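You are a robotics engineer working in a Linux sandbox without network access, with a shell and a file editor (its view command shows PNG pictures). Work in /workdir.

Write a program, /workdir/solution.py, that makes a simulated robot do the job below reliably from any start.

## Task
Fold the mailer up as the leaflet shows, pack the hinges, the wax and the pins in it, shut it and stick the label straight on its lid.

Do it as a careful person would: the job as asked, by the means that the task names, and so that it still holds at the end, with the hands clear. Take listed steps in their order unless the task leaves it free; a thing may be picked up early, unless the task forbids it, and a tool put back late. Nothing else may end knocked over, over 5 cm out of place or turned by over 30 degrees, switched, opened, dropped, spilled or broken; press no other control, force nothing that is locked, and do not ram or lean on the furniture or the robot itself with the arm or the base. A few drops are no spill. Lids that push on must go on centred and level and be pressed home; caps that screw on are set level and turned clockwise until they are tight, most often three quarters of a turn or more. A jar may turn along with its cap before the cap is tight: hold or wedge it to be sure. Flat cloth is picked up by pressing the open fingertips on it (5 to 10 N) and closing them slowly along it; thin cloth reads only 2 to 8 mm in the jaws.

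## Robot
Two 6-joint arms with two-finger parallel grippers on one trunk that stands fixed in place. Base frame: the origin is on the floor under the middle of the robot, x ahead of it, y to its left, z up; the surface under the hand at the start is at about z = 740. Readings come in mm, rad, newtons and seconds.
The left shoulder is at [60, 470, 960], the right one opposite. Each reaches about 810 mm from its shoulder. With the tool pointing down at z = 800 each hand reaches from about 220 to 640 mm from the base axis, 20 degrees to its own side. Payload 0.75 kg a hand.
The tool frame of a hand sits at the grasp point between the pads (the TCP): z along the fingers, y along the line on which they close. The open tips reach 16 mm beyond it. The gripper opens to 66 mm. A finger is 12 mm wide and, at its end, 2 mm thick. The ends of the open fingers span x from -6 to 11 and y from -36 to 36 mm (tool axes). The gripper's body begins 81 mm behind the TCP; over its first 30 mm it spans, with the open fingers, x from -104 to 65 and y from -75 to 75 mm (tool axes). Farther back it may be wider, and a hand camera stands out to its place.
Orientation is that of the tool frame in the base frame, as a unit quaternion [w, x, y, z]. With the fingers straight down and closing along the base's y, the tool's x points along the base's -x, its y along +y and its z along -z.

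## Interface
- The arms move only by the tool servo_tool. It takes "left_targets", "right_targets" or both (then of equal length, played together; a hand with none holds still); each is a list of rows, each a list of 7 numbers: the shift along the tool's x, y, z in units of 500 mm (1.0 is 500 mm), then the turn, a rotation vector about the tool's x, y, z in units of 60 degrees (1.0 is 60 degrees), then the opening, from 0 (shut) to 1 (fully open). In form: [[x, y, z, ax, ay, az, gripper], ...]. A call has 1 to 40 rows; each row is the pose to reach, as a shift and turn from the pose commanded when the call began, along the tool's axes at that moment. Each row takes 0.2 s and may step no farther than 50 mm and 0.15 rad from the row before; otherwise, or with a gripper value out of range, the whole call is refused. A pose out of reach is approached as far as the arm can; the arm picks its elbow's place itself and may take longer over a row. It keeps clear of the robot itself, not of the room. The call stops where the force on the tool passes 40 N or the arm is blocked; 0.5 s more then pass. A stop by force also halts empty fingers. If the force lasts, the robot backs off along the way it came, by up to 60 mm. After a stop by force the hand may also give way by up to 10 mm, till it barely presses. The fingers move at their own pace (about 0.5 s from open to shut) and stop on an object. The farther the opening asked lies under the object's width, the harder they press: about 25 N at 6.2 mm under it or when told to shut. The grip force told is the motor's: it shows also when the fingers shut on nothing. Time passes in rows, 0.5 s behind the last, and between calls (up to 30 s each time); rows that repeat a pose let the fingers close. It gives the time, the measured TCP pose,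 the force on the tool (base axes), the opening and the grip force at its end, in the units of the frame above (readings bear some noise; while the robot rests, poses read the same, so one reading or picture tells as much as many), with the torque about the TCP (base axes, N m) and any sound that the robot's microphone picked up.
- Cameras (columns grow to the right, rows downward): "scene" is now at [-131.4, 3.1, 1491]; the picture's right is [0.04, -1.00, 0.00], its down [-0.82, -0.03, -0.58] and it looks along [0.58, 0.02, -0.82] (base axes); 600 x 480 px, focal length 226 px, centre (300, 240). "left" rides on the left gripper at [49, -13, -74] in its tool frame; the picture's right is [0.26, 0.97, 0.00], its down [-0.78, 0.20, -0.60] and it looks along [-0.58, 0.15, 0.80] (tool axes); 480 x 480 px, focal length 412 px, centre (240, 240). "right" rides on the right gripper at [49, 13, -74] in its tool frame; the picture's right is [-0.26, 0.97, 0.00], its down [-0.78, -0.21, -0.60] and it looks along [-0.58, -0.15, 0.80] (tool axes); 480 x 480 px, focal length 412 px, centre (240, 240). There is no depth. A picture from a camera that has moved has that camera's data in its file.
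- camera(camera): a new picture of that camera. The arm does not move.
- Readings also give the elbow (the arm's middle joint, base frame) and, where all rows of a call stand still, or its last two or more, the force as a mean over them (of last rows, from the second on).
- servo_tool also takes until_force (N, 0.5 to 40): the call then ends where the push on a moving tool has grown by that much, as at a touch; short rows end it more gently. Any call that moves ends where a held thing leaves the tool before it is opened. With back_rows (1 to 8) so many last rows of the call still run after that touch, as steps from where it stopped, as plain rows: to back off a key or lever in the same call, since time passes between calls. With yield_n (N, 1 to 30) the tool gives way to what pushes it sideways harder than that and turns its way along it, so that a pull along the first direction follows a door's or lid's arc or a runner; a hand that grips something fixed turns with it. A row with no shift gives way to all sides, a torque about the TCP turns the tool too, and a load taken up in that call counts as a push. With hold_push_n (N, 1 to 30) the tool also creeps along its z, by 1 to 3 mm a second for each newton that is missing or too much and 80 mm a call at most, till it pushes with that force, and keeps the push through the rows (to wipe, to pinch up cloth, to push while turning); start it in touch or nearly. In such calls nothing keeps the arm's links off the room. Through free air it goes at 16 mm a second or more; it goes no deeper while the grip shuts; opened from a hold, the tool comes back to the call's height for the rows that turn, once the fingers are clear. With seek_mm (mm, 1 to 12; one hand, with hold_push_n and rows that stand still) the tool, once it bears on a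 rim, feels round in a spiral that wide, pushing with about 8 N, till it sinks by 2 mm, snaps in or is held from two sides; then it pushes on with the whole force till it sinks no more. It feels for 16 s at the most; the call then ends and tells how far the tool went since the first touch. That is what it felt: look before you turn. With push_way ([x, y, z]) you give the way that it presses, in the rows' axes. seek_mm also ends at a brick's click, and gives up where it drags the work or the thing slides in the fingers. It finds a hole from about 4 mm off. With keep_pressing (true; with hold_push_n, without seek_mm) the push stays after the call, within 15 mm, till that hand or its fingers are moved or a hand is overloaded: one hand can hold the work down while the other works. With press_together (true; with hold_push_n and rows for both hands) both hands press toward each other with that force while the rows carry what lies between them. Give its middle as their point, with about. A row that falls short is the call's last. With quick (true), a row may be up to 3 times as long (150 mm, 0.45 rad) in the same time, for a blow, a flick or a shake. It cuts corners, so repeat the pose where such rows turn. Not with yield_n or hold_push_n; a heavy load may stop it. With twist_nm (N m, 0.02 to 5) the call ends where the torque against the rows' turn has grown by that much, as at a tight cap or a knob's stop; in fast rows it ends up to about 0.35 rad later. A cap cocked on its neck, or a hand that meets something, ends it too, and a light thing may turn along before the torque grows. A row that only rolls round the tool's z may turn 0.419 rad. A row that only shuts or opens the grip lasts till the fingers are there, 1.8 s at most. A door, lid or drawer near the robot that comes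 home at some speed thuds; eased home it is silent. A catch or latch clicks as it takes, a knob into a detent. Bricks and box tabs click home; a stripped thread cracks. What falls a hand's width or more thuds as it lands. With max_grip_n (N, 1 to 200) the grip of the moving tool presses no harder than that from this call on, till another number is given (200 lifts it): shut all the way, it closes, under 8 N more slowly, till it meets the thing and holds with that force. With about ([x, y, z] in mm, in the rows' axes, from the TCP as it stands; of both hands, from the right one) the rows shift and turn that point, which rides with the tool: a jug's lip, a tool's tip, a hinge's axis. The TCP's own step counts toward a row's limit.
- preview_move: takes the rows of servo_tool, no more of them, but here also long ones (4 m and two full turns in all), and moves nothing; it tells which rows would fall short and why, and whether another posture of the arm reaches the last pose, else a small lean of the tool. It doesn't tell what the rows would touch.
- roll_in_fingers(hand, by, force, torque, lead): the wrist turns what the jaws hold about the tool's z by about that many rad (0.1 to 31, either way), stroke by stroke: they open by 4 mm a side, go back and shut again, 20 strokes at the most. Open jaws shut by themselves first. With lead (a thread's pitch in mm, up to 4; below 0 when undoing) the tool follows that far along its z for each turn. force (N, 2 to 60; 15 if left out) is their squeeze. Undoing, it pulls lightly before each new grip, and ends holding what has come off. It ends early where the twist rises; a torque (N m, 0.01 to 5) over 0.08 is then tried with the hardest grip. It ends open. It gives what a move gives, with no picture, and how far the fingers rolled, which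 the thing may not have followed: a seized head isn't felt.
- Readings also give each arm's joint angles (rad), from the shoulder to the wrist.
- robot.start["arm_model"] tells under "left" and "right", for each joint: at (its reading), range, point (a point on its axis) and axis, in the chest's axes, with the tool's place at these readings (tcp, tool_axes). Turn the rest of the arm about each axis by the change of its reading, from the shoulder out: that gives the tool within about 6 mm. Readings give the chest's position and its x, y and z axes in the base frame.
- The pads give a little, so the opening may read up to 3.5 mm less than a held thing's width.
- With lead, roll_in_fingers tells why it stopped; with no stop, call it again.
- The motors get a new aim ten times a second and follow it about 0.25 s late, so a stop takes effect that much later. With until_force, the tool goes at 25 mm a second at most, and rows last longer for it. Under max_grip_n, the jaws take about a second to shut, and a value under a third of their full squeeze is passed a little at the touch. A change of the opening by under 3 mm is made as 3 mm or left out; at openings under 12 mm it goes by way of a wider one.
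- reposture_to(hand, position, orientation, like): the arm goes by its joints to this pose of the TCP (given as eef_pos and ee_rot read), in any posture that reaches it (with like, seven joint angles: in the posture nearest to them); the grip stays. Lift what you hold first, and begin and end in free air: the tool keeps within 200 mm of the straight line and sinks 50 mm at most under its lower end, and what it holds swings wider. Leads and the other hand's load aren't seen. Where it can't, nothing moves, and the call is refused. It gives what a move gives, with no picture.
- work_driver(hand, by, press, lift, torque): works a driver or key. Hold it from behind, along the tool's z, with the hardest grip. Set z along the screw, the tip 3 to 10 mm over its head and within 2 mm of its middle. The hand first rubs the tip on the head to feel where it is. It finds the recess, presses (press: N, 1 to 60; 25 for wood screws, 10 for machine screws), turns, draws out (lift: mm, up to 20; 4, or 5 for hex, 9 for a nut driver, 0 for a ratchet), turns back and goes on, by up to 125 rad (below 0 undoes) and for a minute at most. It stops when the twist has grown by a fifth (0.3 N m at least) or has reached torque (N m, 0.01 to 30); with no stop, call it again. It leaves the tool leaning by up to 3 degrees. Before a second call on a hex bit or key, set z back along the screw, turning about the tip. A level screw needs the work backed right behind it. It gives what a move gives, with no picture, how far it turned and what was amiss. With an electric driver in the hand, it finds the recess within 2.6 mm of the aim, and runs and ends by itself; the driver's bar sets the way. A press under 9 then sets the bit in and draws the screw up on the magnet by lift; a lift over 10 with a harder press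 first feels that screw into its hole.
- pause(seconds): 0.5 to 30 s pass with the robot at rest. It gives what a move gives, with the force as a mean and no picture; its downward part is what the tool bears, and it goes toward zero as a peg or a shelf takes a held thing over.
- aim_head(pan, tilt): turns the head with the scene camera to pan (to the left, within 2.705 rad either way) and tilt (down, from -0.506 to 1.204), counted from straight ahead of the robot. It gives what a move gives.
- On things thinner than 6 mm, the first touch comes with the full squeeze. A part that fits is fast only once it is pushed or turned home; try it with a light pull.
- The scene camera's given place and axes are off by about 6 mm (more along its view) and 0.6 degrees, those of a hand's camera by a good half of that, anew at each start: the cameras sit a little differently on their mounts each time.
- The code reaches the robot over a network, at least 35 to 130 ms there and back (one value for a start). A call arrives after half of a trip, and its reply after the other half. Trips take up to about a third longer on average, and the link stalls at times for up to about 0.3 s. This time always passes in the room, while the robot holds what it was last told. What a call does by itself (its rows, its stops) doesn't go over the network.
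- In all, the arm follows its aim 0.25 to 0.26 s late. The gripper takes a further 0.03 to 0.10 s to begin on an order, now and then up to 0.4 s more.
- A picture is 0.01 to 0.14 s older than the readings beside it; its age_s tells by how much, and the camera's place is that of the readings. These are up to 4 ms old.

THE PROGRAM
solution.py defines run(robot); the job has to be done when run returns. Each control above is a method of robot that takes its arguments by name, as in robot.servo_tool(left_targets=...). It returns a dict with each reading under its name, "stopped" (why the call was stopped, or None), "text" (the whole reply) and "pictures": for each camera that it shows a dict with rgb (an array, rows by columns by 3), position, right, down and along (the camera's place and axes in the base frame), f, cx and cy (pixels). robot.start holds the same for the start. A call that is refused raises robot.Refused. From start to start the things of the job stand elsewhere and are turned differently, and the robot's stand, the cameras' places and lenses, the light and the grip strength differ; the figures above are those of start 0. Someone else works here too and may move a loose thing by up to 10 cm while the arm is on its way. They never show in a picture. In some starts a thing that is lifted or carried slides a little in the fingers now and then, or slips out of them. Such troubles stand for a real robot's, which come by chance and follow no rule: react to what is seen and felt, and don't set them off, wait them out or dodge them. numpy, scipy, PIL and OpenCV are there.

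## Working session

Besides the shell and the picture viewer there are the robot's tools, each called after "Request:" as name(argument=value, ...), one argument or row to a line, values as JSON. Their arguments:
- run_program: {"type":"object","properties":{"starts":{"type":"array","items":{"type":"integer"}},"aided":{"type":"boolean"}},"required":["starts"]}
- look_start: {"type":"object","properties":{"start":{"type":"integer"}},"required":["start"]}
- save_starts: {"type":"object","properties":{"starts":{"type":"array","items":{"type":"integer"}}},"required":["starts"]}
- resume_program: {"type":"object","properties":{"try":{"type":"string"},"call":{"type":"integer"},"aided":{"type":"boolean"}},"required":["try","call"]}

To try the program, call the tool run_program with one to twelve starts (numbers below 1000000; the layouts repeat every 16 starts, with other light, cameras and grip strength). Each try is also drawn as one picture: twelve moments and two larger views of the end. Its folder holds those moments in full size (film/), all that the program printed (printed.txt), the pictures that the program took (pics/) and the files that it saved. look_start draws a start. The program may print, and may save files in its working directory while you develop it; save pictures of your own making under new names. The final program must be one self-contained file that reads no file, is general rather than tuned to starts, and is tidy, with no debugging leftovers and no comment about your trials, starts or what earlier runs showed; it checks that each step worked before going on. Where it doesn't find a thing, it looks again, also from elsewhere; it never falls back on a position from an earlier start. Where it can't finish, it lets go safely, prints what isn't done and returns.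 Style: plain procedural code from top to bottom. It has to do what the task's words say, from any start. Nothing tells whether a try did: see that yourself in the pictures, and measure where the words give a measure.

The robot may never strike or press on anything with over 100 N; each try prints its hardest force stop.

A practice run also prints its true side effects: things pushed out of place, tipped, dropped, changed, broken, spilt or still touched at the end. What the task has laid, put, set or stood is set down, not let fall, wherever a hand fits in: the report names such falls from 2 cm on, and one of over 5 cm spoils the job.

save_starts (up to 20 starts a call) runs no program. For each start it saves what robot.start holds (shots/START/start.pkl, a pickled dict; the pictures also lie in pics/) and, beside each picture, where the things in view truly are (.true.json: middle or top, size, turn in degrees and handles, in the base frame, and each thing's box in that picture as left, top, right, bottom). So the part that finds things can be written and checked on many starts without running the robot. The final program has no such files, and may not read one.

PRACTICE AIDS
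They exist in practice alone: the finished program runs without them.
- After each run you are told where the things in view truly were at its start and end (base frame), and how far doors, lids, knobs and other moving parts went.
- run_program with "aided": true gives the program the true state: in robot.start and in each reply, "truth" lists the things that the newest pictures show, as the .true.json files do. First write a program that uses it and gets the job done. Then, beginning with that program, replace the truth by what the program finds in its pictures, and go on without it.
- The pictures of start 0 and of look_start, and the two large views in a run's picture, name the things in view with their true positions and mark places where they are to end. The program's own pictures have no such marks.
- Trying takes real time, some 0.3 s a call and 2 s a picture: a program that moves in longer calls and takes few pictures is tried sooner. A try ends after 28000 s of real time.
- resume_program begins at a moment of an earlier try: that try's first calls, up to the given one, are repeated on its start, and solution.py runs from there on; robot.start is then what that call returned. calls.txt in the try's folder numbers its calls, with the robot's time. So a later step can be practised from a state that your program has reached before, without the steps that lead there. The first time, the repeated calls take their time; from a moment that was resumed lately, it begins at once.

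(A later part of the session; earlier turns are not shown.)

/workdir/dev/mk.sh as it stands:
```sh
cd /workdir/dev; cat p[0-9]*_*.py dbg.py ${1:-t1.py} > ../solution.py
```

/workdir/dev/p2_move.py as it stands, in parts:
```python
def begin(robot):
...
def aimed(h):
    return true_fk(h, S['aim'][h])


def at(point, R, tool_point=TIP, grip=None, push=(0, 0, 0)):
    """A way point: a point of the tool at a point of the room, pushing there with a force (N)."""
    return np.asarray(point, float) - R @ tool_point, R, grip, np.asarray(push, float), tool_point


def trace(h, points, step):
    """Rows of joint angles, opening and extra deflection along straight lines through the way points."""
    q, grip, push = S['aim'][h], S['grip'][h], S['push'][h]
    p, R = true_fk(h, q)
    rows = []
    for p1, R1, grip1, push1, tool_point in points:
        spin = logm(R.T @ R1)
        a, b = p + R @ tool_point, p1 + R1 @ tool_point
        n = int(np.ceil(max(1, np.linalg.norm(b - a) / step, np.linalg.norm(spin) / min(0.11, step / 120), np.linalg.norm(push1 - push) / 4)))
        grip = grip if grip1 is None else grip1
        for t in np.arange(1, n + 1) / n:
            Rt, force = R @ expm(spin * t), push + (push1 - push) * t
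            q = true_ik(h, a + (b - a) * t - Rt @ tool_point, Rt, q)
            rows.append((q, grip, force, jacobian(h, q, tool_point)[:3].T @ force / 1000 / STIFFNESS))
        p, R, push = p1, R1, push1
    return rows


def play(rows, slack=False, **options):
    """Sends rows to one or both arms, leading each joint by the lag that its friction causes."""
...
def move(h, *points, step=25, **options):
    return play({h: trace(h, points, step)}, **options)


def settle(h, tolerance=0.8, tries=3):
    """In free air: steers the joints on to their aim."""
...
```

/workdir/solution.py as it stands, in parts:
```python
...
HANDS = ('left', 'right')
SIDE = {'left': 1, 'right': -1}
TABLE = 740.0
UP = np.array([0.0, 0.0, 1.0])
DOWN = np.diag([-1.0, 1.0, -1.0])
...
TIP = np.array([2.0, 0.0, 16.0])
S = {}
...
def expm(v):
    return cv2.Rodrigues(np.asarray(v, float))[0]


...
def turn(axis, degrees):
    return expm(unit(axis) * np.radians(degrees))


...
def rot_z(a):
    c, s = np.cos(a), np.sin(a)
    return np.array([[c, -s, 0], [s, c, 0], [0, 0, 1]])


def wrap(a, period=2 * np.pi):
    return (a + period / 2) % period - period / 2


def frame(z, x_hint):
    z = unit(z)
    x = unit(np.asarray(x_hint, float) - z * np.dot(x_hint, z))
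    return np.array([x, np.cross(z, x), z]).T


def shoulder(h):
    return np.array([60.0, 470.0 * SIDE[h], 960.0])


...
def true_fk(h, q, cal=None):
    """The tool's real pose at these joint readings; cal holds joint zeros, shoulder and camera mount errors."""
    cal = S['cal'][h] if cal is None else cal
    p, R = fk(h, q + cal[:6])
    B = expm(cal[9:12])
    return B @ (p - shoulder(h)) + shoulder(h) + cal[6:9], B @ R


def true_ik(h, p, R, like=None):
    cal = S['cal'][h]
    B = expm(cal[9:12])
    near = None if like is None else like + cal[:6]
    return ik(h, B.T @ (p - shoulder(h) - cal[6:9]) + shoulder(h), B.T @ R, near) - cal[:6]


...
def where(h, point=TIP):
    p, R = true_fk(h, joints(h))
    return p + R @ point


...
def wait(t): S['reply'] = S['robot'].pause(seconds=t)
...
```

View /workdir/m.png

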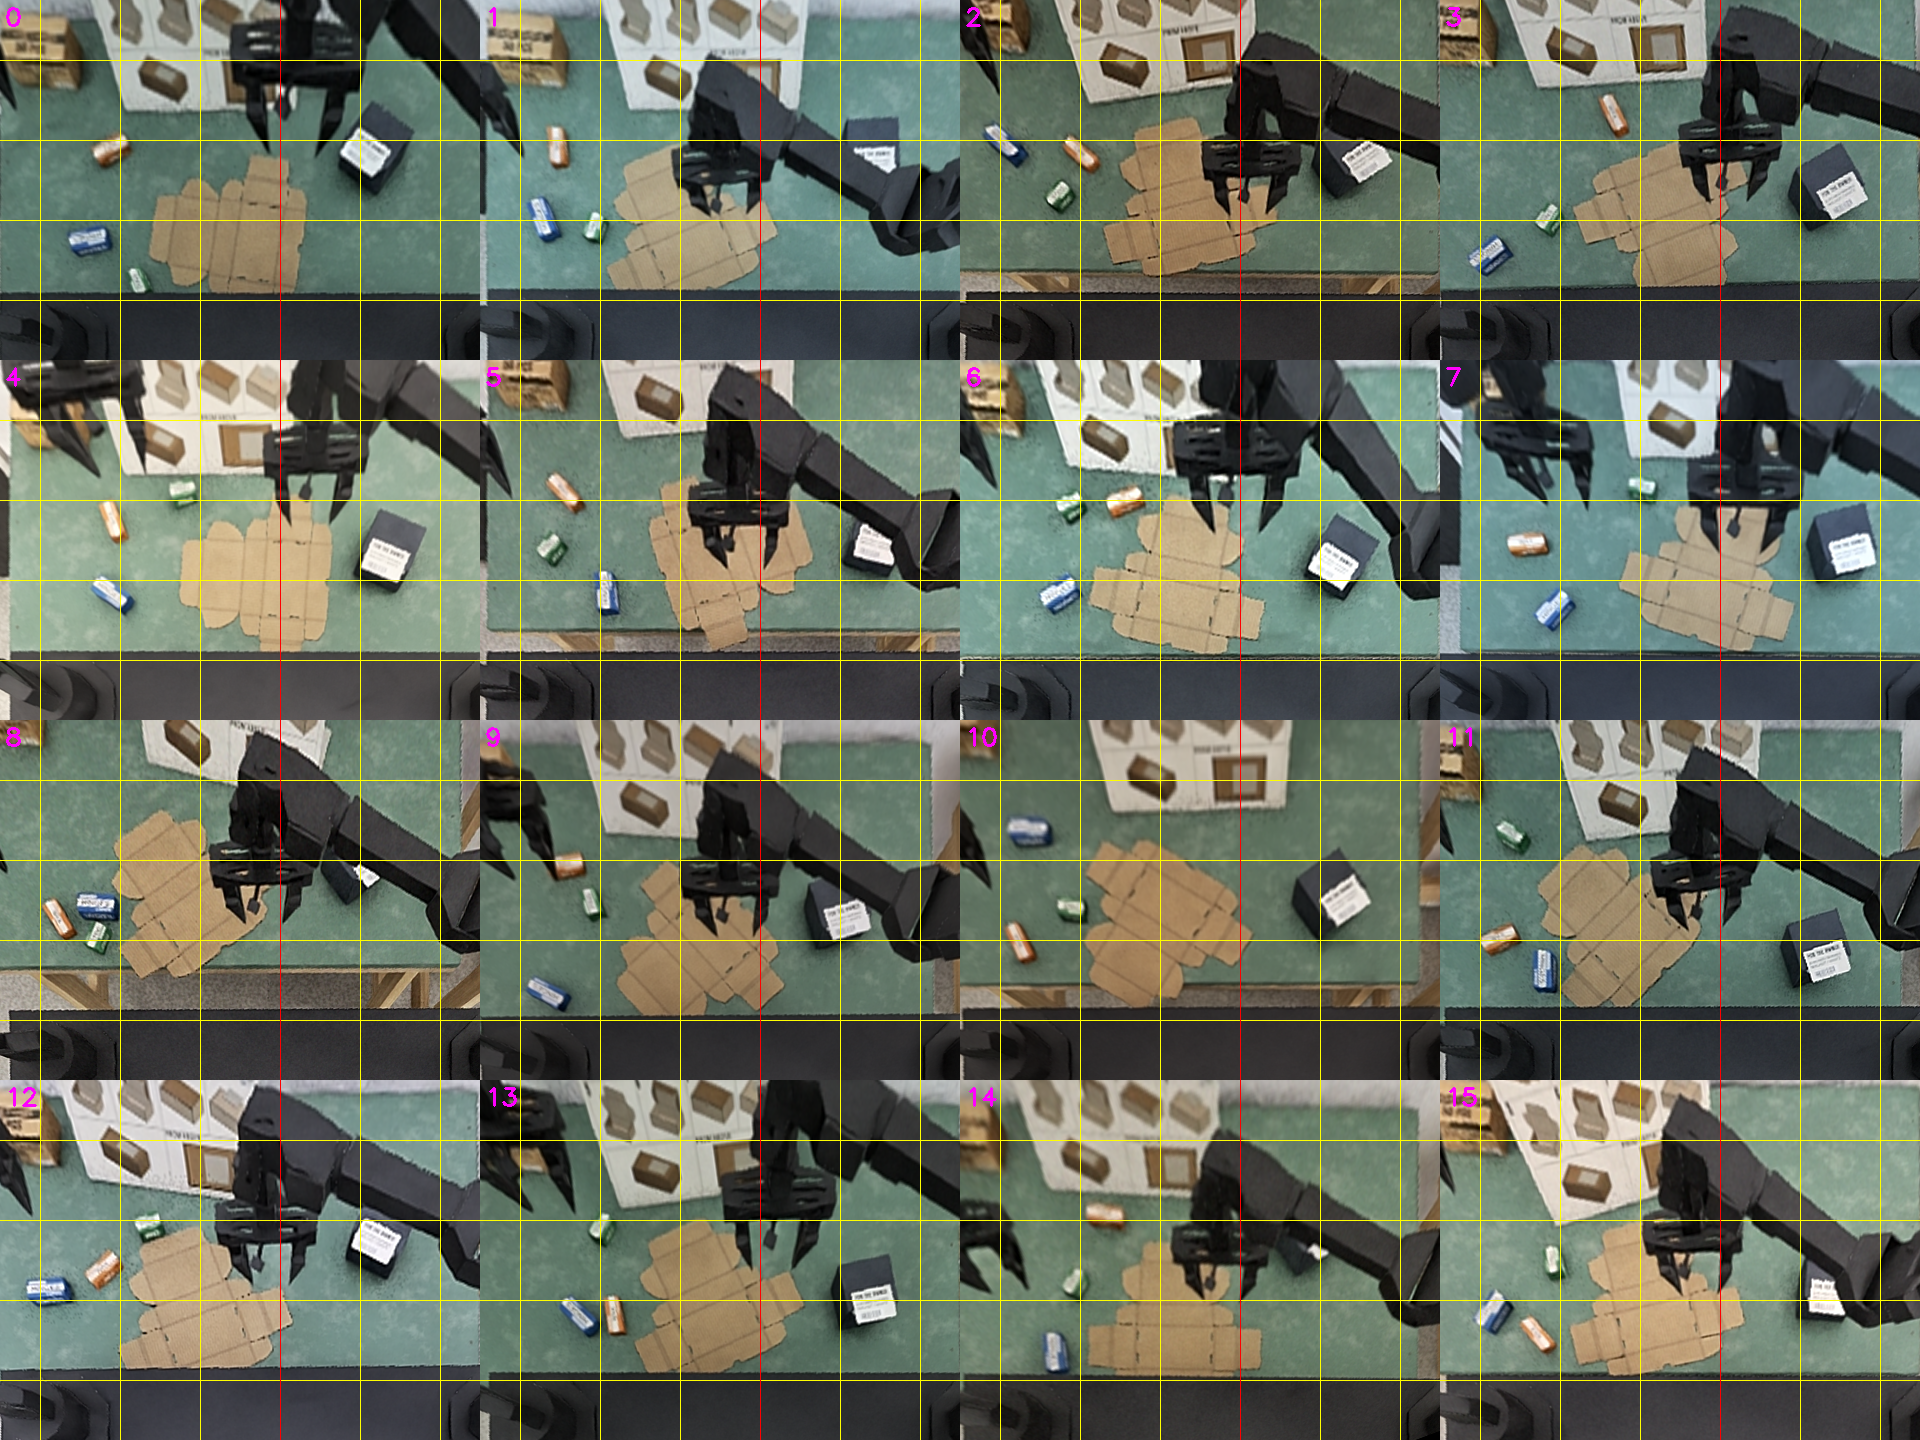

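```bash
cd /workdir; cat > dev/p3_model.py <<'E'
# Panels of the blank: parent, a point of the crease (u, v), the way away from the crease, and the panel's length.
PANELS = {'front': ('floor', (0, -54), (0, -1), 55), 'back': ('floor', (0, 54), (0, 1), 55),
          'lid': ('back', (0, 109), (0, 1), 104.5), 'tuck': ('lid', (0, 213.5), (0, 1), 48.5)}
for end, sign in (('-', -1), ('+', 1)):
    PANELS.update({'front ear' + end: ('front', (95 * sign, -75), (sign, 0), 48), 'back ear' + end: ('back', (95 * sign, 75), (sign, 0), 48),
                   'outer' + end: ('floor', (98 * sign, 0), (sign, 0), 55), 'top' + end: ('outer' + end, (153 * sign, 0), (sign, 0), 7),
                   'inner' + end: ('top' + end, (160 * sign, 0), (sign, 0), 52), 'wing' + end: ('lid', (87 * sign, 173), (sign, 0), 46)})


def placed(panel, box=None):
    """Turn and shift that take a panel's points from the flat layout (u, v, w over the card's middle) to the room."""
    box = S['box'] if box is None else box
    if panel == 'floor':
        return rot_z(box['yaw']), np.array([box['x'], box['y'], TABLE + 1.5])
    parent, point, way, _ = PANELS[panel]
    R, p = placed(parent, box)
    fold, point = expm(np.radians(box[panel]) * np.array([way[1], -way[0], 0])), np.array([*point, 0.0])
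    return R @ fold, p + R @ (point - fold @ point)


def spot(panel, u, v, w=0.0, box=None):
    R, p = placed(panel, box)
    return p + R @ [u, v, w]


def crease(panel, along=0.0, box=None):
    """A point of the crease, the way out over the unfolded panel, the parent's normal and the axis of folding."""
    parent, point, way, _ = PANELS[panel]
    R, p = placed(parent, box)
    out, axis = R @ [*way, 0.0], R @ [way[1], -way[0], 0.0]
    return p + R @ [*point, 0.0] + along * axis, out, R[:, 2], axis


E
cat >> dev/p2_move.py <<'E'
def hold_still(h, seconds):
    S['reply'] = S['robot'].pause(seconds=seconds)


def strain(h, poses):
    """How near the poses come to the arm's limits: under 1 they are all within easy reach."""
    worst, q = 0.0, None
    for p, R in (pose[:2] for pose in poses):
        last, q = q, true_ik(h, p, R, q)
        wrist = p - 200 * R[:, 2] - shoulder(h)
        over = [(np.hypot(wrist[0], wrist[1]) - 500) / (80 + 0.25 * min(wrist[2] + 15, 0)), (q[2] - 2.3) / 0.5, (abs(q[3]) - 1.5) / 1.2,
                (q[4] - 1.6) / 0.45, (0.8 - q[4]) / 0.55, (abs(q[5]) - 2.2) / 0.65]
        worst = max(worst, *over, 9 * (last is not None and np.abs(q - last).max() > 2.5))
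    return worst


def travel(h, pose, height):
    """Rises to a height, crosses by turning the joints, and comes down to the pose."""
    p0, R0 = aimed(h)
    p1, R1, grip = pose[:3]
    rise = at([*p0[:2], max(p0[2], height)], R0, np.zeros(3))
    rows = trace(h, [rise], 30)
    q0, q1 = rows[-1][0], true_ik(h, np.array([*p1[:2], max(p1[2], height)]), R1)
    n = int(np.ceil(max(1, np.abs(q1 - q0) @ [14, 12, 10, 8, 8, 7.5])))
    grip = S['grip'][h] if grip is None else grip
    for t in np.arange(1, n + 1) / n:
        q = q0 + (q1 - q0) * t
        p, R = true_fk(h, q)
        rows.append((true_ik(h, np.array([*p[:2], max(p[2], height)]), R, q), grip, np.zeros(3), np.zeros(6)))
    return play({h: rows + trace(h, [pose], 25, rows[-1])})


E
python3 - <<'E'
s=open('/workdir/dev/p2_move.py').read()
s=s.replace("def trace(h, points, step):","def trace(h, points, step, after=None):")
s=s.replace("q, grip, push = S['aim'][h], S['grip'][h], S['push'][h]\n    p, R = true_fk","q, grip, push = after[:3] if after else (S['aim'][h], S['grip'][h], S['push'][h])\n    p, R = true_fk")
s=s.replace("def hold_still(h, seconds):","def wait(seconds):")
open('/workdir/dev/p2_move.py','w').write(s)
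E
cat > dev/dbg.py <<'E'
import pickle
np.set_printoptions(precision=1, suppress=True, linewidth=200)
NAMES = {'front wall': 'front', 'back wall': 'back', 'lid': 'lid', 'tuck flap': 'tuck'}
for a_, b_ in (('left ', '-'), ('right ', '+')):
    NAMES.update({a_ + k: v + b_ for k, v in {'front ear': 'front ear', 'back ear': 'back ear', 'outer wall': 'outer', 'wall top': 'top', 'inner wall': 'inner', 'lid wing': 'wing'}.items()})
def sync():
    T = {t['name']: t for t in S['reply'].get('truth', [])}
    S.setdefault('T', {}).update(T)
    box = S['box']
    for n, k in NAMES.items():
        if 'mailer ' + n in T: box[k] = T['mailer ' + n]['now']
    if 'mailer' in T:
        m = T['mailer']
        obs = [(k, np.array(T['mailer ' + n]['pivot'])) for n, k in NAMES.items() if 'mailer ' + n in T and k in ('front', 'back', 'outer-', 'outer+')] 
        A = np.array([[0, 0]] + [PANELS[k][1] for k, _ in obs], float); B = np.array([m['centre'][:2]] + [p[:2] for _, p in obs])
        def res(x): return np.r_[((A @ rot_z(x[2])[:2, :2].T + x[:2]) - B).ravel(), 57 * wrap(x[2] - np.radians(m['yaw']))]
        x = least_squares(res, [*m['centre'][:2], np.radians(m['yaw'])]).x
        box.update(x=x[0], y=x[1], yaw=x[2], tilt=m['tilt'])
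    return box
def truth(cam='scene'):
    S['reply'] = dict(S['reply'], truth=S['robot'].camera(camera=cam)['truth']); return sync()
def state():
    b = dict(S['box']); keep = S['box']; S['box'] = b; sync(); S['box'] = keep
    return '(%.0f %.0f %.1f t%d) ' % (b['x'], b['y'], np.degrees(b['yaw']), b.get('tilt', 0)) + ' '.join('%s:%.0f' % (k.replace('front ', 'f').replace('back ', 'b'), b[k]) for k in PANELS if abs(b[k]) > 1.5)
def brief(h, tag='', pt=TIP):
    p, R = aimed(h); M = rot_z(S['box']['yaw'])
    print(tag, h[0], 'e', M.T @ (where(h, pt) - p - R @ pt), 'F', np.round(M.T @ np.array(S['reply'][h + '_force'])).astype(int), 'g', S['reply'][h + '_gripper_width'], S['reply'][h + '_gripper_force'], state(), S['reply'].get('sound', '') or '')
class Counted:
    def __init__(self, robot, n): self.robot, self.n, self.start, self.Refused = robot, n, robot.start, robot.Refused
    def __getattr__(self, name):
        def call(**k):
            self.n += 1
            r = getattr(self.robot, name)(**k)
            snd = [x for x in r['text'].split('\n') if 'sound' in x or 'click' in x or 'heard' in x]
            if snd: print('SOUND', snd)
            return r
        return call
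def setup(robot, n):
    begin(Counted(robot, 0))
    c = pickle.load(open('/workdir/dev/cals.pkl', 'rb'))[n]
    S['cal'] = {h: c[h] for h in HANDS}
    S['box'] = dict({k: 0.0 for k in PANELS}, x=c['pose'][0][0], y=c['pose'][0][1], yaw=np.arctan2(c['pose'][1][1, 0], c['pose'][1][0, 0]))
def mark(name):
    pickle.dump((S['robot'].n, {k: v for k, v in S.items() if k not in ('robot', 'reply')}), open('mark_%s.pkl' % name, 'wb')); print('MARK', name, S['robot'].n)
def restore(robot, run, name):
    import glob
    n, s = pickle.load(open(glob.glob('/workdir/runs/%03d_*/mark_%s.pkl' % (run, name))[0], 'rb'))
    S.update(s, robot=Counted(robot, n), reply=robot.start)
def park(h): travel(h, at([250, 330 * SIDE[h], 960], DOWN), 950)


E
cat > dev/t1.py <<'E'
def pad(side, width=66.0):
    return np.array([2.0, side * width / 2, 16.0])


def pinch_up(h, panel, along, flip, gap, tilt=32, hold=6):
    point, out, normal, axis = crease(panel, along)
    def R(a): return turn(axis, a) @ frame(-normal, flip * axis)
    side = -np.sign(R(0)[:, 1] @ out)
    foot = point + out * gap
    P = -20 * UP
    print('strain', round(strain(h, [at(foot, R(a), pad(side)) for a in (-3, tilt)]), 2))
    travel(h, at(foot + 8 * UP, R(-3), pad(side), 1), TABLE + 110); settle(h)
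    move(h, at(foot, R(-3), pad(side)), at(foot, R(-3), pad(side), push=P), step=4, max_grip_n=8); brief(h, 'down', pad(side))
    w = 63 - PANELS[panel][3] * (1 - np.cos(np.radians(S['box'][panel])))
    for i in range(4):
        move(h, at(foot, R(-3), pad(side, w), (w - 10) / 66, push=P))
        if S['reply'][h + '_gripper_force'] > 6: break
    w = S['reply'][h + '_gripper_width'] + 1.5
    move(h, *[at(foot, R(a), pad(side, w), (w - 7 - S['box'][panel] / 4) / 66, push=P) for a in (-2, -1, 0, 1, 3, 6, 10)], at(foot, R(20), pad(side, w - 1), push=P * .8), at(foot, R(tilt), pad(side, w - 2), push=P * .6)); brief(h, 'tilt', pad(side, w - 2))
    wait(hold)
    move(h, at(foot, R(tilt - 15), pad(side, w), push=P * .6), at(foot, R(tilt - 15), pad(side), 1, push=P * .6))
    move(h, at(foot + 60 * UP, R(tilt - 15), pad(side))); sync(); print(panel, state())


def squeeze_over(h, panel, along, flip, gap, tilt, widths):
    point, out, normal, axis = crease(panel, along)
    def R(a): return turn(axis, a) @ frame(-normal, flip * axis)
    side = -np.sign(R(0)[:, 1] @ out)
    foot = point + out * gap
    P = -14 * UP
    print('strain', round(strain(h, [at(foot, R(a), pad(side)) for a in (-3, tilt)]), 2))
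    travel(h, at(foot + out * 25 + 8 * UP, R(10), pad(side), 1), TABLE + 110)
    move(h, at(foot + 8 * UP, R(15), pad(side), 1), at(foot, R(15), pad(side)), at(foot, R(15), pad(side), push=P), step=5, max_grip_n=15); brief(h, 'down', pad(side))
    for w in widths:
        move(h, at(foot, R(tilt), pad(side, w), w / 66, push=P)); brief(h, w, pad(side, w))
    wait(7)
    move(h, at(foot + 3 * UP, R(tilt), pad(side, w))); move(h, at(foot + 3 * UP, R(tilt), pad(side), 1))
    move(h, at(foot + 70 * UP, R(tilt - 15), pad(side))); sync(); print(panel, state())


def run(robot):
    setup(robot, 13)
    park('right'); park('left'); truth()
    h = 'left'
    pinch_up(h, 'front', 35, 1, -9); truth()
    for k in range(2): pinch_up(h, 'front', 35, 1, -9); truth()
    mark('a')
    pinch_up(h, 'inner-', 0, -1, -11); truth()
    pinch_up(h, 'back ear-', 0, -1, -14); truth()
    mark('b')
E
sh dev/mk.sh; cat > dev/off.py <<'E'
import pickle, sys
exec(open('/workdir/solution.py').read())
class Fake:
    Refused = Exception
    def __init__(s, n): s.start = pickle.load(open(f'/workdir/shots/{n}/start.pkl', 'rb'))
E
python3 - <<'E'
exec(open('/workdir/dev/off.py').read())
setup(Fake(13),13)
for p,al in (('front',35),('inner-',0),('back ear-',0)):
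  for flip in (1,-1):
    point, out, normal, axis = crease(p, al)
    R=lambda a: turn(axis, a) @ frame(-normal, flip * axis)
    print(p,flip,point,strain('left',[at(point,R(a)) for a in (0,35)]), true_ik('left',*at(point,R(0))[:2]), true_ik('left',*at(point,R(35))[:2]))
E
```

```text
front 1 [277.4 116.4 741.5] 0.11811711669951752 [ 1.   0.6  1.8  0.   0.7 -0.1] [ 0.7  0.7  1.7  0.6  1.1 -0.8]
front -1 [277.4 116.4 741.5] 1.2933339778237543 [1.  0.6 1.8 0.  0.7 3. ] [0.7 0.7 1.7 0.6 1.1 2.4]
inner- 1 [274.1 252.5 741.5] 0.5540432926259191 [ 0.8  0.4  2.3 -0.   0.5 -1.9] [ 0.9  0.7  1.8 -0.1  1.3 -1.7]
inner- -1 [274.1 252.5 741.5] 0.549104606460126 [ 0.8  0.4  2.3 -0.   0.5  1.2] [ 0.9  0.7  1.8 -0.2  1.3  1.4]
back ear- 1 [369.4 224.9 741.5] 0.21353662094612705 [ 0.7  0.5  1.9 -0.   0.7 -2. ] [ 0.8  0.9  1.3 -0.2  1.5 -1.8]
back ear- -1 [369.4 224.9 741.5] 0.2061838877580311 [ 0.7  0.5  1.9 -0.   0.7  1.1] [ 0.8  0.9  1.3 -0.2  1.5  1.3]
```

Request:
run_program(
  starts=[13],
  aided=true,
)

```text
start 13: the program ran to its end; ended at 124 s after 59 calls; force stops 2, the hardest at 43 N; side effects: none; picture: runs/022_start13/film.png
truly, at the start (base frame, mm): mailer middle [341.0, 107.0, 741.0], turned -65.0 degrees; hinges middle [354.0, 450.0, 753.0], turned 46.0 degrees; mailer inside top [345.0, 109.0, 743.0], turned -65.0 degrees; wax middle [355.0, 365.0, 750.0], turned 8.0 degrees; pins middle [569.0, 394.0, 752.0], turned -27.0 degrees; label middle [341.0, -252.0, 815.0], turned -78.0 degrees; mailer right front ear middle [318.0, -34.0, 741.0], turned to -0.0 degrees (shut 90.0, open 0.0); mailer front wall middle [267.0, 73.0, 741.0], turned to 0.0 degrees (shut 90.0, open 0.0); mailer right outer wall middle [394.0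, -7.0, 741.0], turned to -0.0 degrees (shut 90.0, open 0.0); mailer right wall top middle [407.0, -35.0, 741.0], turned to 0.0 degrees (shut 90.0, open 0.0); mailer right inner wall middle [419.0, -63.0, 741.0], turned to 0.0 degrees (shut 90.0, open 0.0); mailer left back ear middle [364.0, 248.0, 741.0], turned to 0.0 degrees (shut 90.0, open 0.0); mailer left inner wall middle [263.0, 277.0, 741.0], turned to 0.0 degrees (shut 90.0, open 0.0); mailer left wall top middle [275.0, 250.0, 741.0], turned to 0.0 degrees (shut 90.0, open 0.0); mailer left lid wing middle [444.0, 272.0, 741.0], turned to 0.0 degrees (shut 90.0, open 0.0); mailer left outer wall middle [288.0, 222.0, 741.0], turned to -0.0 degrees (shut 90.0, open 0.0)
truly, at the end (base frame, mm): mailer middle [349.0, 111.0, 742.0], turned -65.0 degrees; hinges middle [354.0, 450.0, 753.0], turned 46.0 degrees; mailer inside top [353.0, 113.0, 743.0], turned -65.0 degrees; wax middle [355.0, 365.0, 750.0], turned 8.0 degrees; pins middle [569.0, 394.0, 752.0], turned -27.0 degrees; label middle [341.0, -252.0, 815.0], turned -78.0 degrees; mailer left back ear middle [373.0, 251.0, 750.0], turned to 21.5 degrees (shut 90.0, open 0.0); mailer left outer wall middle [296.0, 226.0, 742.0], turned to 0.0 degrees (shut 90.0, open 0.0); mailer left lid wing middle [452.0, 276.0, 742.0], turned to 0.1 degrees (shut 90.0, open 0.0); mailer left wall top middle [284.0, 254.0, 742.0], turned to 1.2 degrees (shut 90.0, open 0.0); mailer left inner wall middle [271.0, 280.0, 750.0], turned to 15.6 degrees (shut 90.0, open 0.0); mailer back wall middle [423.0, 145.0, 741.0], turned to 0.0 degrees (shut 90.0, open 0.0); mailer lid middle [496.0, 179.0, 742.0], turned to 0.0 degrees (shut 90.0, open 0.0); mailer left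 front ear middle [227.0, 185.0, 742.0], turned to 0.0 degrees (shut 90.0, open 0.0); mailer front wall middle [275.0, 77.0, 742.0], turned to 0.0 degrees (shut 90.0, open 0.0); mailer tuck flap middle [565.0, 211.0, 742.0], turned to 0.0 degrees (shut 90.0, open 0.0)
truly, parts that move: mailer right front ear turns from 90 (shut) to 0 (open) degrees: -0 at the start, -0 to 0.2 on the way, 0.2 at the end; mailer front wall turns from 90 (shut) to 0 (open) degrees: 0 at the start, 0 to 1 on the way, 0 at the end; mailer right outer wall turns from 90 (shut) to 0 (open) degrees: -0 at the start, -0 to 0.1 on the way, 0.1 at the end; mailer right wall top turns from 90 (shut) to 0 (open) degrees: 0 at the start, 0 to 0 on the way, 0 at the end; mailer right inner wall turns from 90 (shut) to 0 (open) degrees: 0 at the start, 0 to 0 on the way, 0 at the end; mailer left back ear turns from 90 (shut) to 0 (open) degrees: 0 at the start, 0 to 42.1 on the way, 21.5 at the end; mailer left inner wall turns from 90 (shut) to 0 (open) degrees: 0 at the start, 0 to 34 on the way, 15.6 at the end; mailer left wall top turns from 90 (shut) to 0 (open) degrees: 0 at the start, 0 to 10.2 on the way, 1.2 at the end
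e readings are from after the stop); the commanded pose is now the measured one []
tilt l e [0. 0. 0.] F [0 0 0] g 52.1 0.3 (343 108 -65.3 t0)  
front (345 109 -65.3 t0) 
strain 0.14
STOP None ["left hand out of reach, approached as far as the arm can: row 7 (row 7: the arm would meet the robot's body; short by 5.0 mm and 0.017 rad)"]
down l e [ 0.  0. -0.] F [-1  1 22] g 66.1 0.1 (345 109 -65.3 t0)  
STOP None ["left hand out of reach, approached as far as the arm can: row 1 (row 1: the arm would meet the robot's body; short by 8.0 mm and 0.017 rad)"]
STOP None ["left hand out of reach, approached as far as the arm can: row 1 (row 1: the arm would meet the robot's body; short by 14.0 mm and 0.035 rad)"]
tilt l e [-0.  0. -0.] F [-3  2 25] g 63.0 7.8 (345 109 -65.3 t0)  
front (342 113 -65.7 t0) 
strain 0.17
STOP None ["left hand out of reach, approached as far as the arm can: row 16 (row 16: the arm would meet the robot's body; short by 18.0 mm and 0.0 rad)"]
STOP None ["left hand out of reach, approached as far as the arm can: row 1 (row 1: the arm would meet the robot's body; short by 6.0 mm and 0.017 rad)"]
down l e [0. 0. 0.] F [1 1 2] g 65.5 0.1 (342 113 -65.7 t0)  
STOP None ["left hand out of reach, approached as far as the arm can: row 1 (row 1: the arm would meet the robot's body; short by 7.0 mm and 0.0 rad)"]
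STOP None ["left hand out of reach, approached as far as the arm can: row 1 (row 1: the arm would meet the robot's body; short by 7.0 mm and 0.0 rad)"]
STOP None ["left hand out of reach, approached as far as the arm can: row 1 (row 1: the arm would meet the robot's body; short by 7.0 mm and 0.0 rad)"]
STOP None ["left hand out of reach, approached as far as the arm can: row 1 (row 1: the arm would meet the robot's body; short by 7.0 mm and 0.0 rad)"]
STOP None ["left hand out of reach, approached as far as the arm can: row 1 (row 1: the arm would meet the robot's body; short by 7.0 mm and 0.017 rad)"]
tilt l e [ 0.  0. -0.] F [2 1 2] g 48.2 0.1 (342 113 -65.7 t0)  
front (350 110 -65.8 t0) 
MARK a 38
strain 0.73
down l e [ 1.  -0.5  1.4] F [ 3  1 31] g 65.2 0.0 (350 110 -65.7 t0)  
tilt l e [-1.3 -0.2  1.3] F [-9 -1 28] g 59.1 8.1 (349 111 -66.0 t0) top-:10 inner-:30 
inner- (349 111 -65.8 t0) inner-:16
strain 0.38
down l e [ 0.3 -0.7  1.5] F [ 3  0 26] g 64.4 0.0 (349 111 -65.8 t0) inner-:16 
tilt l e [-1.6 -0.6  1.4] F [-8 -1 25] g 57.1 6.9 (349 112 -65.6 t0) bear-:42 inner-:16 
back ear- (349 111 -65.3 t0) bear-:22 inner-:16
MARK b 59
```

```bash
cd /workdir; python3 - <<'E'
s=open('dev/t1.py').read()
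s=s[:s.index('def run(robot)')]+'''
def run(robot):
    restore(robot, 22, 'b')
    h = 'left'
    for k in range(2): pinch_up(h, 'back ear-', 0, -1, -14, 40); truth()
    squeeze_over(h, 'back ear-', 0, -1, -46, 38, (66, 55, 45, 35, 28, 20, 12)); truth()
    mark('c')
    for yaw in (0, 90, 180, 270):
      for tilt in (0, 30):
        R = turn([0, 1, 0], -tilt) @ turn(UP, yaw - 30) @ DOWN
        travel(h, at([400, 150, 1000], R, np.zeros(3)), 950)
        p0, R0 = S['sent'][h]
        out = []
        for goal in ([[400, 150, 800], [100, 150, 800]],):
            rows = [[*map(float, R0.T @ (np.array(g) - p0) / 500), 0, 0, 0, 1.] for g in goal]
            print(yaw, tilt, robot.preview_move(left_targets=rows)['text'][:200].replace('\\n', ' '))
'''
s=s.replace("for yaw in (0, 90, 180, 270)","for yaw in (30, 120, -60)")
open('dev/t1.py','w').write(s)
E
sh dev/mk.sh
```

```text
(no output)
```

Request:
resume_program(
  try="022_start13",
  call=59,
  aided=true,
)

```text
start 13: the program ran to its end; ended at 234 s after 54 calls; force stops 3, the hardest at 43 N; side effects: none; picture: runs/023_start13/film.png
truly, at the start (base frame, mm): mailer middle [341.0, 107.0, 741.0], turned -65.0 degrees; hinges middle [354.0, 450.0, 753.0], turned 46.0 degrees; mailer inside top [345.0, 109.0, 743.0], turned -65.0 degrees; wax middle [355.0, 365.0, 750.0], turned 8.0 degrees; pins middle [569.0, 394.0, 752.0], turned -27.0 degrees; label middle [341.0, -252.0, 815.0], turned -78.0 degrees; mailer right front ear middle [318.0, -34.0, 741.0], turned to -0.0 degrees (shut 90.0, open 0.0); mailer front wall middle [267.0, 73.0, 741.0], turned to 0.0 degrees (shut 90.0, open 0.0); mailer right outer wall middle [394.0, -7.0, 741.0], turned to -0.0 degrees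 (shut 90.0, open 0.0); mailer right wall top middle [407.0, -35.0, 741.0], turned to 0.0 degrees (shut 90.0, open 0.0); mailer right inner wall middle [419.0, -63.0, 741.0], turned to 0.0 degrees (shut 90.0, open 0.0); mailer left back ear middle [364.0, 248.0, 741.0], turned to 0.0 degrees (shut 90.0, open 0.0); mailer left inner wall middle [263.0, 277.0, 741.0], turned to 0.0 degrees (shut 90.0, open 0.0); mailer left wall top middle [275.0, 250.0, 741.0], turned to 0.0 degrees (shut 90.0, open 0.0); mailer left lid wing middle [444.0, 272.0, 741.0], turned to 0.0 degrees (shut 90.0, open 0.0); mailer left outer wall middle [288.0, 222.0, 741.0], turned to -0.0 degrees (shut 90.0, open 0.0)
truly, at the end (base frame, mm): mailer middle [356.0, 100.0, 742.0], turned -66.0 degrees; hinges middle [354.0, 450.0, 753.0], turned 46.0 degrees; mailer inside top [360.0, 102.0, 743.0], turned -66.0 degrees; wax middle [355.0, 365.0, 750.0], turned 8.0 degrees; pins middle [569.0, 394.0, 752.0], turned -27.0 degrees; label middle [341.0, -252.0, 815.0], turned -78.0 degrees; mailer left back ear middle [392.0, 218.0, 765.0], turned to 93.1 degrees (shut 90.0, open 0.0); label feeder middle [388.0, -242.0, 777.0], turned -78.0 degrees; mailer back wall middle [431.0, 133.0, 741.0], turned to 0.0 degrees (shut 90.0, open 0.0); mailer lid middle [504.0, 166.0, 742.0], turned to 0.0 degrees (shut 90.0, open 0.0); mailer left outer wall middle [305.0, 215.0, 742.0], turned to 0.0 degrees (shut 90.0, open 0.0); mailer left lid wing middle [461.0, 264.0, 742.0], turned to 0.1 degrees (shut 90.0, open 0.0); mailer left wall top middle [293.0, 243.0, 742.0], turned to 0.9 degrees (shut 90.0, open 0.0); mailer front wall middle [282.0, 67.0, 742.0], turned to 0.0 degrees (shut 90.0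, open 0.0); mailer right back ear middle [478.0, 24.0, 742.0], turned to 0.1 degrees (shut 90.0, open 0.0); mailer left inner wall middle [281.0, 270.0, 749.0], turned to 15.6 degrees (shut 90.0, open 0.0)
truly, parts that move: mailer right front ear turns from 90 (shut) to 0 (open) degrees: -0 at the start, -0 to 0.2 on the way, 0.2 at the end; mailer front wall turns from 90 (shut) to 0 (open) degrees: 0 at the start, 0 to 1 on the way, 0 at the end; mailer right outer wall turns from 90 (shut) to 0 (open) degrees: -0 at the start, -0 to 0.1 on the way, 0.1 at the end; mailer right wall top turns from 90 (shut) to 0 (open) degrees: 0 at the start, 0 to 0 on the way, 0 at the end; mailer right inner wall turns from 90 (shut) to 0 (open) degrees: 0 at the start, 0 to 0 on the way, 0 at the end; mailer left back ear turns from 90 (shut) to 0 (open) degrees: 0 at the start, 0 to 160.1 on the way, 93.1 at the end; mailer left inner wall turns from 90 (shut) to 0 (open) degrees: 0 at the start, 0 to 34 on the way, 15.6 at the end; mailer left wall top turns from 90 (shut) to 0 (open) degrees: 0 at the start, 0 to 10.2 on the way, 0.9 at the end
strain 0.39
down l e [-2.6 -1.2  1.3] F [ 4  2 35] g 65.2 0.0 (349 111 -65.3 t0) bear-:22 inner-:16 
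tilt l e [ 0.4 -0.8 -1.1] F [-9 -2 24] g 43.1 0.0 (348 113 -65.3 t0) bear-:80 inner-:16 
back ear- (350 110 -64.8 t0) bear-:45 inner-:16
strain 0.39
down l e [-0.2 -1.   1.5] F [ 2 -1 29] g 65.0 0.0 (350 110 -64.8 t0) bear-:45 inner-:16 
tilt l e [ 2.1 -1.1 -3.1] F [-4  0 22] g 21.3 0.1 (348 113 -65.3 t0) bear-:109 inner-:16 
back ear- (351 108 -65.0 t0) bear-:63 inner-:16
strain 0.55
down l e [-1.2 -1.3  1.4] F [-7 -2 29] g 63.8 0.1 (353 103 -65.2 t0) bear-:68 inner-:16 
66 l e [-0.5 -1.2  1.2] F [-12  -3  30] g 62.4 0.0 (353 103 -65.2 t0) bear-:84 inner-:16 
55 l e [-0.9 -1.2  1.2] F [-10  -2  31] g 51.0 0.1 (353 103 -65.3 t0) bear-:99 inner-:16 
45 l e [-1.5 -1.4  1.6] F [-15  -3  31] g 42.0 0.2 (353 104 -65.3 t0) bear-:110 inner-:16 
35 l e [-2.6 -1.4  1.8] F [-17  -4  32] g 33.6 0.0 (353 104 -65.3 t0) bear-:120 inner-:16 
28 l e [-2.4 -1.5  1.9] F [-15  -4  31] g 25.8 0.1 (353 104 -65.3 t0) bear-:135 inner-:16 
20 l e [-2.2 -1.7  1. ] F [-18  -5  33] g 16.5 0.1 (353 104 -65.1 t0) bear-:155 inner-:16 
STOP stopped in row 1 (left hand): the force on the tool passed its limit at 40 N (the readings are from after the stop); the commanded pose is now the measured one []
12 l e [-0. -0.  0.] F [5 1 8] g 10.4 24.7 (353 104 -64.8 t0) bear-:159 inner-:16 
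back ear- (356 100 -66.0 t0) bear-:93 inner-:16
MARK c 100
30 0 left hand would fall short: row 2 (row 2: the arm would meet the robot's body; short by 97.0 mm and 0.0 rad; no clear posture reaches the last pose from here)
30 30 left hand would fall short: row 2 (row 2: the arm would meet the robot's body; short by 159.0 mm and 0.0 rad; no clear posture reaches the last pose from here)
120 0 left hand would fall short: row 2 (row 2: the arm would meet the robot's body; short by 131.0 mm and 0.0 rad; no clear posture reaches the last pose from here)
120 30 left hand would fall short: row 1, 2 (row 1: joint 6 at its end (1 is at the shoulder); short by 44.0 mm and 0.017 rad; no clear posture reaches the last pose from here)
-60 0 left hand would fall short: row 2 (row 2: the arm would meet the robot's body; short by 131.0 mm and 0.0 rad; no clear posture reaches the last pose from here)
-60 30 left hand would fall short: row 2 (row 2: the arm would meet the robot's body; short by 181.0 mm and 0.0 rad; no clear posture reaches the last pose from here)
```

```bash
cd /workdir; head -20 $(ls -d runs/* | tail -1)/printed.txt | cut -c1-200
```

```text
strain 0.39
down l e [-2.6 -1.2  1.3] F [ 4  2 35] g 65.2 0.0 (349 111 -65.3 t0) bear-:22 inner-:16 
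tilt l e [ 0.4 -0.8 -1.1] F [-9 -2 24] g 43.1 0.0 (348 113 -65.3 t0) bear-:80 inner-:16 
back ear- (350 110 -64.8 t0) bear-:45 inner-:16
strain 0.39
down l e [-0.2 -1.   1.5] F [ 2 -1 29] g 65.0 0.0 (350 110 -64.8 t0) bear-:45 inner-:16 
tilt l e [ 2.1 -1.1 -3.1] F [-4  0 22] g 21.3 0.1 (348 113 -65.3 t0) bear-:109 inner-:16 
back ear- (351 108 -65.0 t0) bear-:63 inner-:16
strain 0.55
down l e [-1.2 -1.3  1.4] F [-7 -2 29] g 63.8 0.1 (353 103 -65.2 t0) bear-:68 inner-:16 
66 l e [-0.5 -1.2  1.2] F [-12  -3  30] g 62.4 0.0 (353 103 -65.2 t0) bear-:84 inner-:16 
55 l e [-0.9 -1.2  1.2] F [-10  -2  31] g 51.0 0.1 (353 103 -65.3 t0) bear-:99 inner-:16 
45 l e [-1.5 -1.4  1.6] F [-15  -3  31] g 42.0 0.2 (353 104 -65.3 t0) bear-:110 inner-:16 
35 l e [-2.6 -1.4  1.8] F [-17  -4  32] g 33.6 0.0 (353 104 -65.3 t0) bear-:120 inner-:16 
28 l e [-2.4 -1.5  1.9] F [-15  -4  31] g 25.8 0.1 (353 104 -65.3 t0) bear-:135 inner-:16 
20 l e [-2.2 -1.7  1. ] F [-18  -5  33] g 16.5 0.1 (353 104 -65.1 t0) bear-:155 inner-:16 
STOP stopped in row 1 (left hand): the force on the tool passed its limit at 40 N (the readings are from after the stop); the commanded pose is now the measured one []
12 l e [-0. -0.  0.] F [5 1 8] g 10.4 24.7 (353 104 -64.8 t0) bear-:159 inner-:16 
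back ear- (356 100 -66.0 t0) bear-:93 inner-:16
MARK c 100
```

```bash
cd /workdir; python3 - <<'E'
s=open('dev/t1.py').read()
open('dev/prim.py','w').write(s[:s.index('def run(robot)')])
E
echo 'cd /workdir/dev; cat p[0-9]*_*.py dbg.py prim.py ${1:-t1.py} > ../solution.py' > dev/mk.sh
cat > dev/t1.py <<'E'
def run(robot):
    setup(robot, 13)
    park('right'); park('left'); truth()
    h = 'left'
    for name, u, v, a in (('card', -125, 75, 30), ('table', -160, 90, 30), ('earcham', -137, 101, 30), ('earcham2', -135, 104, 30), ('wingcham', -124, 122, 130), ('wingcham2', -110, 114, 150), ('wing', -110, 160, 90), ('wingback', -122, 203, 20), ('slot', -91, 28, 90), ('slot2', -91, -28, 90), ('floor', -80, 0, 90)):
        M = rot_z(S['box']['yaw'])
        R = frame(-UP, M @ turn(UP, a) @ [1, 0, 0])
        if strain(h, [at(spot('floor', u, v), R)]) > .9: R = R @ turn(UP, 180)
        travel(h, at(spot('floor', u, v, 7), R, grip=0), 790); settle(h)
        move(h, at(spot('floor', u, v, -6), R), step=3)
        print(name, M.T @ (where(h) - spot('floor', 0, 0, -1.5)), S['reply'][h + '_force'][2])
        move(h, at(spot('floor', u, v, 12), R), step=5); sync()
E
sh dev/mk.sh
```

```text
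(no output)
```

Request:
run_program(
  starts=[13],
  aided=true,
)

```text
start 13: the program ran to its end; ended at 108 s after 62 calls; force stops 0; side effects: none; picture: runs/024_start13/film.png
truly, at the start (base frame, mm): mailer middle [341.0, 107.0, 741.0], turned -65.0 degrees; hinges middle [354.0, 450.0, 753.0], turned 46.0 degrees; mailer inside top [345.0, 109.0, 743.0], turned -65.0 degrees; wax middle [355.0, 365.0, 750.0], turned 8.0 degrees; pins middle [569.0, 394.0, 752.0], turned -27.0 degrees; label middle [341.0, -252.0, 815.0], turned -78.0 degrees; mailer right front ear middle [318.0, -34.0, 741.0], turned to -0.0 degrees (shut 90.0, open 0.0); mailer front wall middle [267.0, 73.0, 741.0], turned to 0.0 degrees (shut 90.0, open 0.0); mailer right outer wall middle [394.0, -7.0, 741.0], turned to -0.0 degrees (shut 90.0, open 0.0); mailer right wall top middle [407.0, -35.0, 741.0], turned to 0.0 degrees (shut 90.0, open 0.0); mailer right inner wall middle [419.0, -63.0, 741.0], turned to 0.0 degrees (shut 90.0, open 0.0); mailer left back ear middle [364.0, 248.0, 741.0], turned to 0.0 degrees (shut 90.0, open 0.0); mailer left inner wall middle [263.0, 277.0, 741.0], turned to 0.0 degrees (shut 90.0, open 0.0); mailer left wall top middle [275.0, 250.0, 741.0], turned to 0.0 degrees (shut 90.0, open 0.0); mailer left lid wing middle [444.0, 272.0, 741.0], turned to 0.0 degrees (shut 90.0, open 0.0); mailer left outer wall middle [288.0, 222.0, 741.0], turned to -0.0 degrees (shut 90.0, open 0.0)
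truly, at the end (base frame, mm): mailer middle [340.0, 108.0, 741.0], turned -65.0 degrees; hinges middle [354.0, 450.0, 753.0], turned 46.0 degrees; mailer inside top [344.0, 110.0, 743.0], turned -65.0 degrees; wax middle [355.0, 365.0, 750.0], turned 8.0 degrees; pins middle [569.0, 394.0, 752.0], turned -27.0 degrees; label middle [341.0, -252.0, 815.0], turned -78.0 degrees; mailer left outer wall middle [288.0, 222.0, 742.0], turned to 0.0 degrees (shut 90.0, open 0.0); mailer left wall top middle [275.0, 250.0, 742.0], turned to -0.0 degrees (shut 90.0, open 0.0); mailer left front ear middle [218.0, 182.0, 742.0], turned to 0.0 degrees (shut 90.0, open 0.0); mailer left back ear middle [364.0, 249.0, 742.0], turned to 0.0 degrees (shut 90.0, open 0.0); mailer left inner wall middle [262.0, 278.0, 742.0], turned to -0.0 degrees (shut 90.0, open 0.0); mailer front wall middle [267.0, 74.0, 742.0], turned to 0.0 degrees (shut 90.0, open 0.0); mailer back wall middle [415.0, 142.0, 742.0], turned to 0.0 degrees (shut 90.0, open 0.0); mailer left lid wing middle [443.0, 273.0, 742.0], turned to 0.0 degrees (shut 90.0, open 0.0); mailer lid middle [487.0, 175.0, 742.0], turned to -0.0 degrees (shut 90.0, open 0.0); mailer right outer wall middle [393.0, -7.0, 742.0], turned to 0.0 degrees (shut 90.0, open 0.0)
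truly, parts that move: mailer right front ear turns from 90 (shut) to 0 (open) degrees: -0 at the start, -0 to -0 on the way, 0 at the end; mailer front wall turns from 90 (shut) to 0 (open) degrees: 0 at the start, 0 to 0 on the way, 0 at the end; mailer right outer wall turns from 90 (shut) to 0 (open) degrees: -0 at the start, -0 to -0 on the way, 0 at the end; mailer right wall top turns from 90 (shut) to 0 (open) degrees: 0 at the start, 0 to 0 on the way, 0 at the end; mailer right inner wall turns from 90 (shut) to 0 (open) degrees: 0 at the start, 0 to 0 on the way, 0 at the end; mailer left back ear turns from 90 (shut) to 0 (open) degrees: 0 at the start, 0 to 0 on the way, 0 at the end; mailer left inner wall turns from 90 (shut) to 0 (open) degrees: 0 at the start, 0 to 0 on the way, -0 at the end; mailer left wall top turns from 90 (shut) to 0 (open) degrees: 0 at the start, 0 to 0 on the way, -0 at the end
card [-125.4   75.6    2.7] 23.7
table [-160.9   90.    -0.3] 22.8
earcham [-139.5   99.7   -0.3] 21.6
earcham2 [-131.8  106.1    0. ] 14.7
wingcham [-125.2  122.2   -0.3] 19.1
wingcham2 [-111.7  112.8   -0.3] 20.6
wing [-109.7  160.7    2.8] 22.4
wingback [-120.6  204.4   -0.1] 14.7
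slot [-90.6  28.7  -0.1] 18.1
slot2 [-91.3 -26.1  -0.3] 19.4
floor [-80.8   1.9   2.5] 26.8
```

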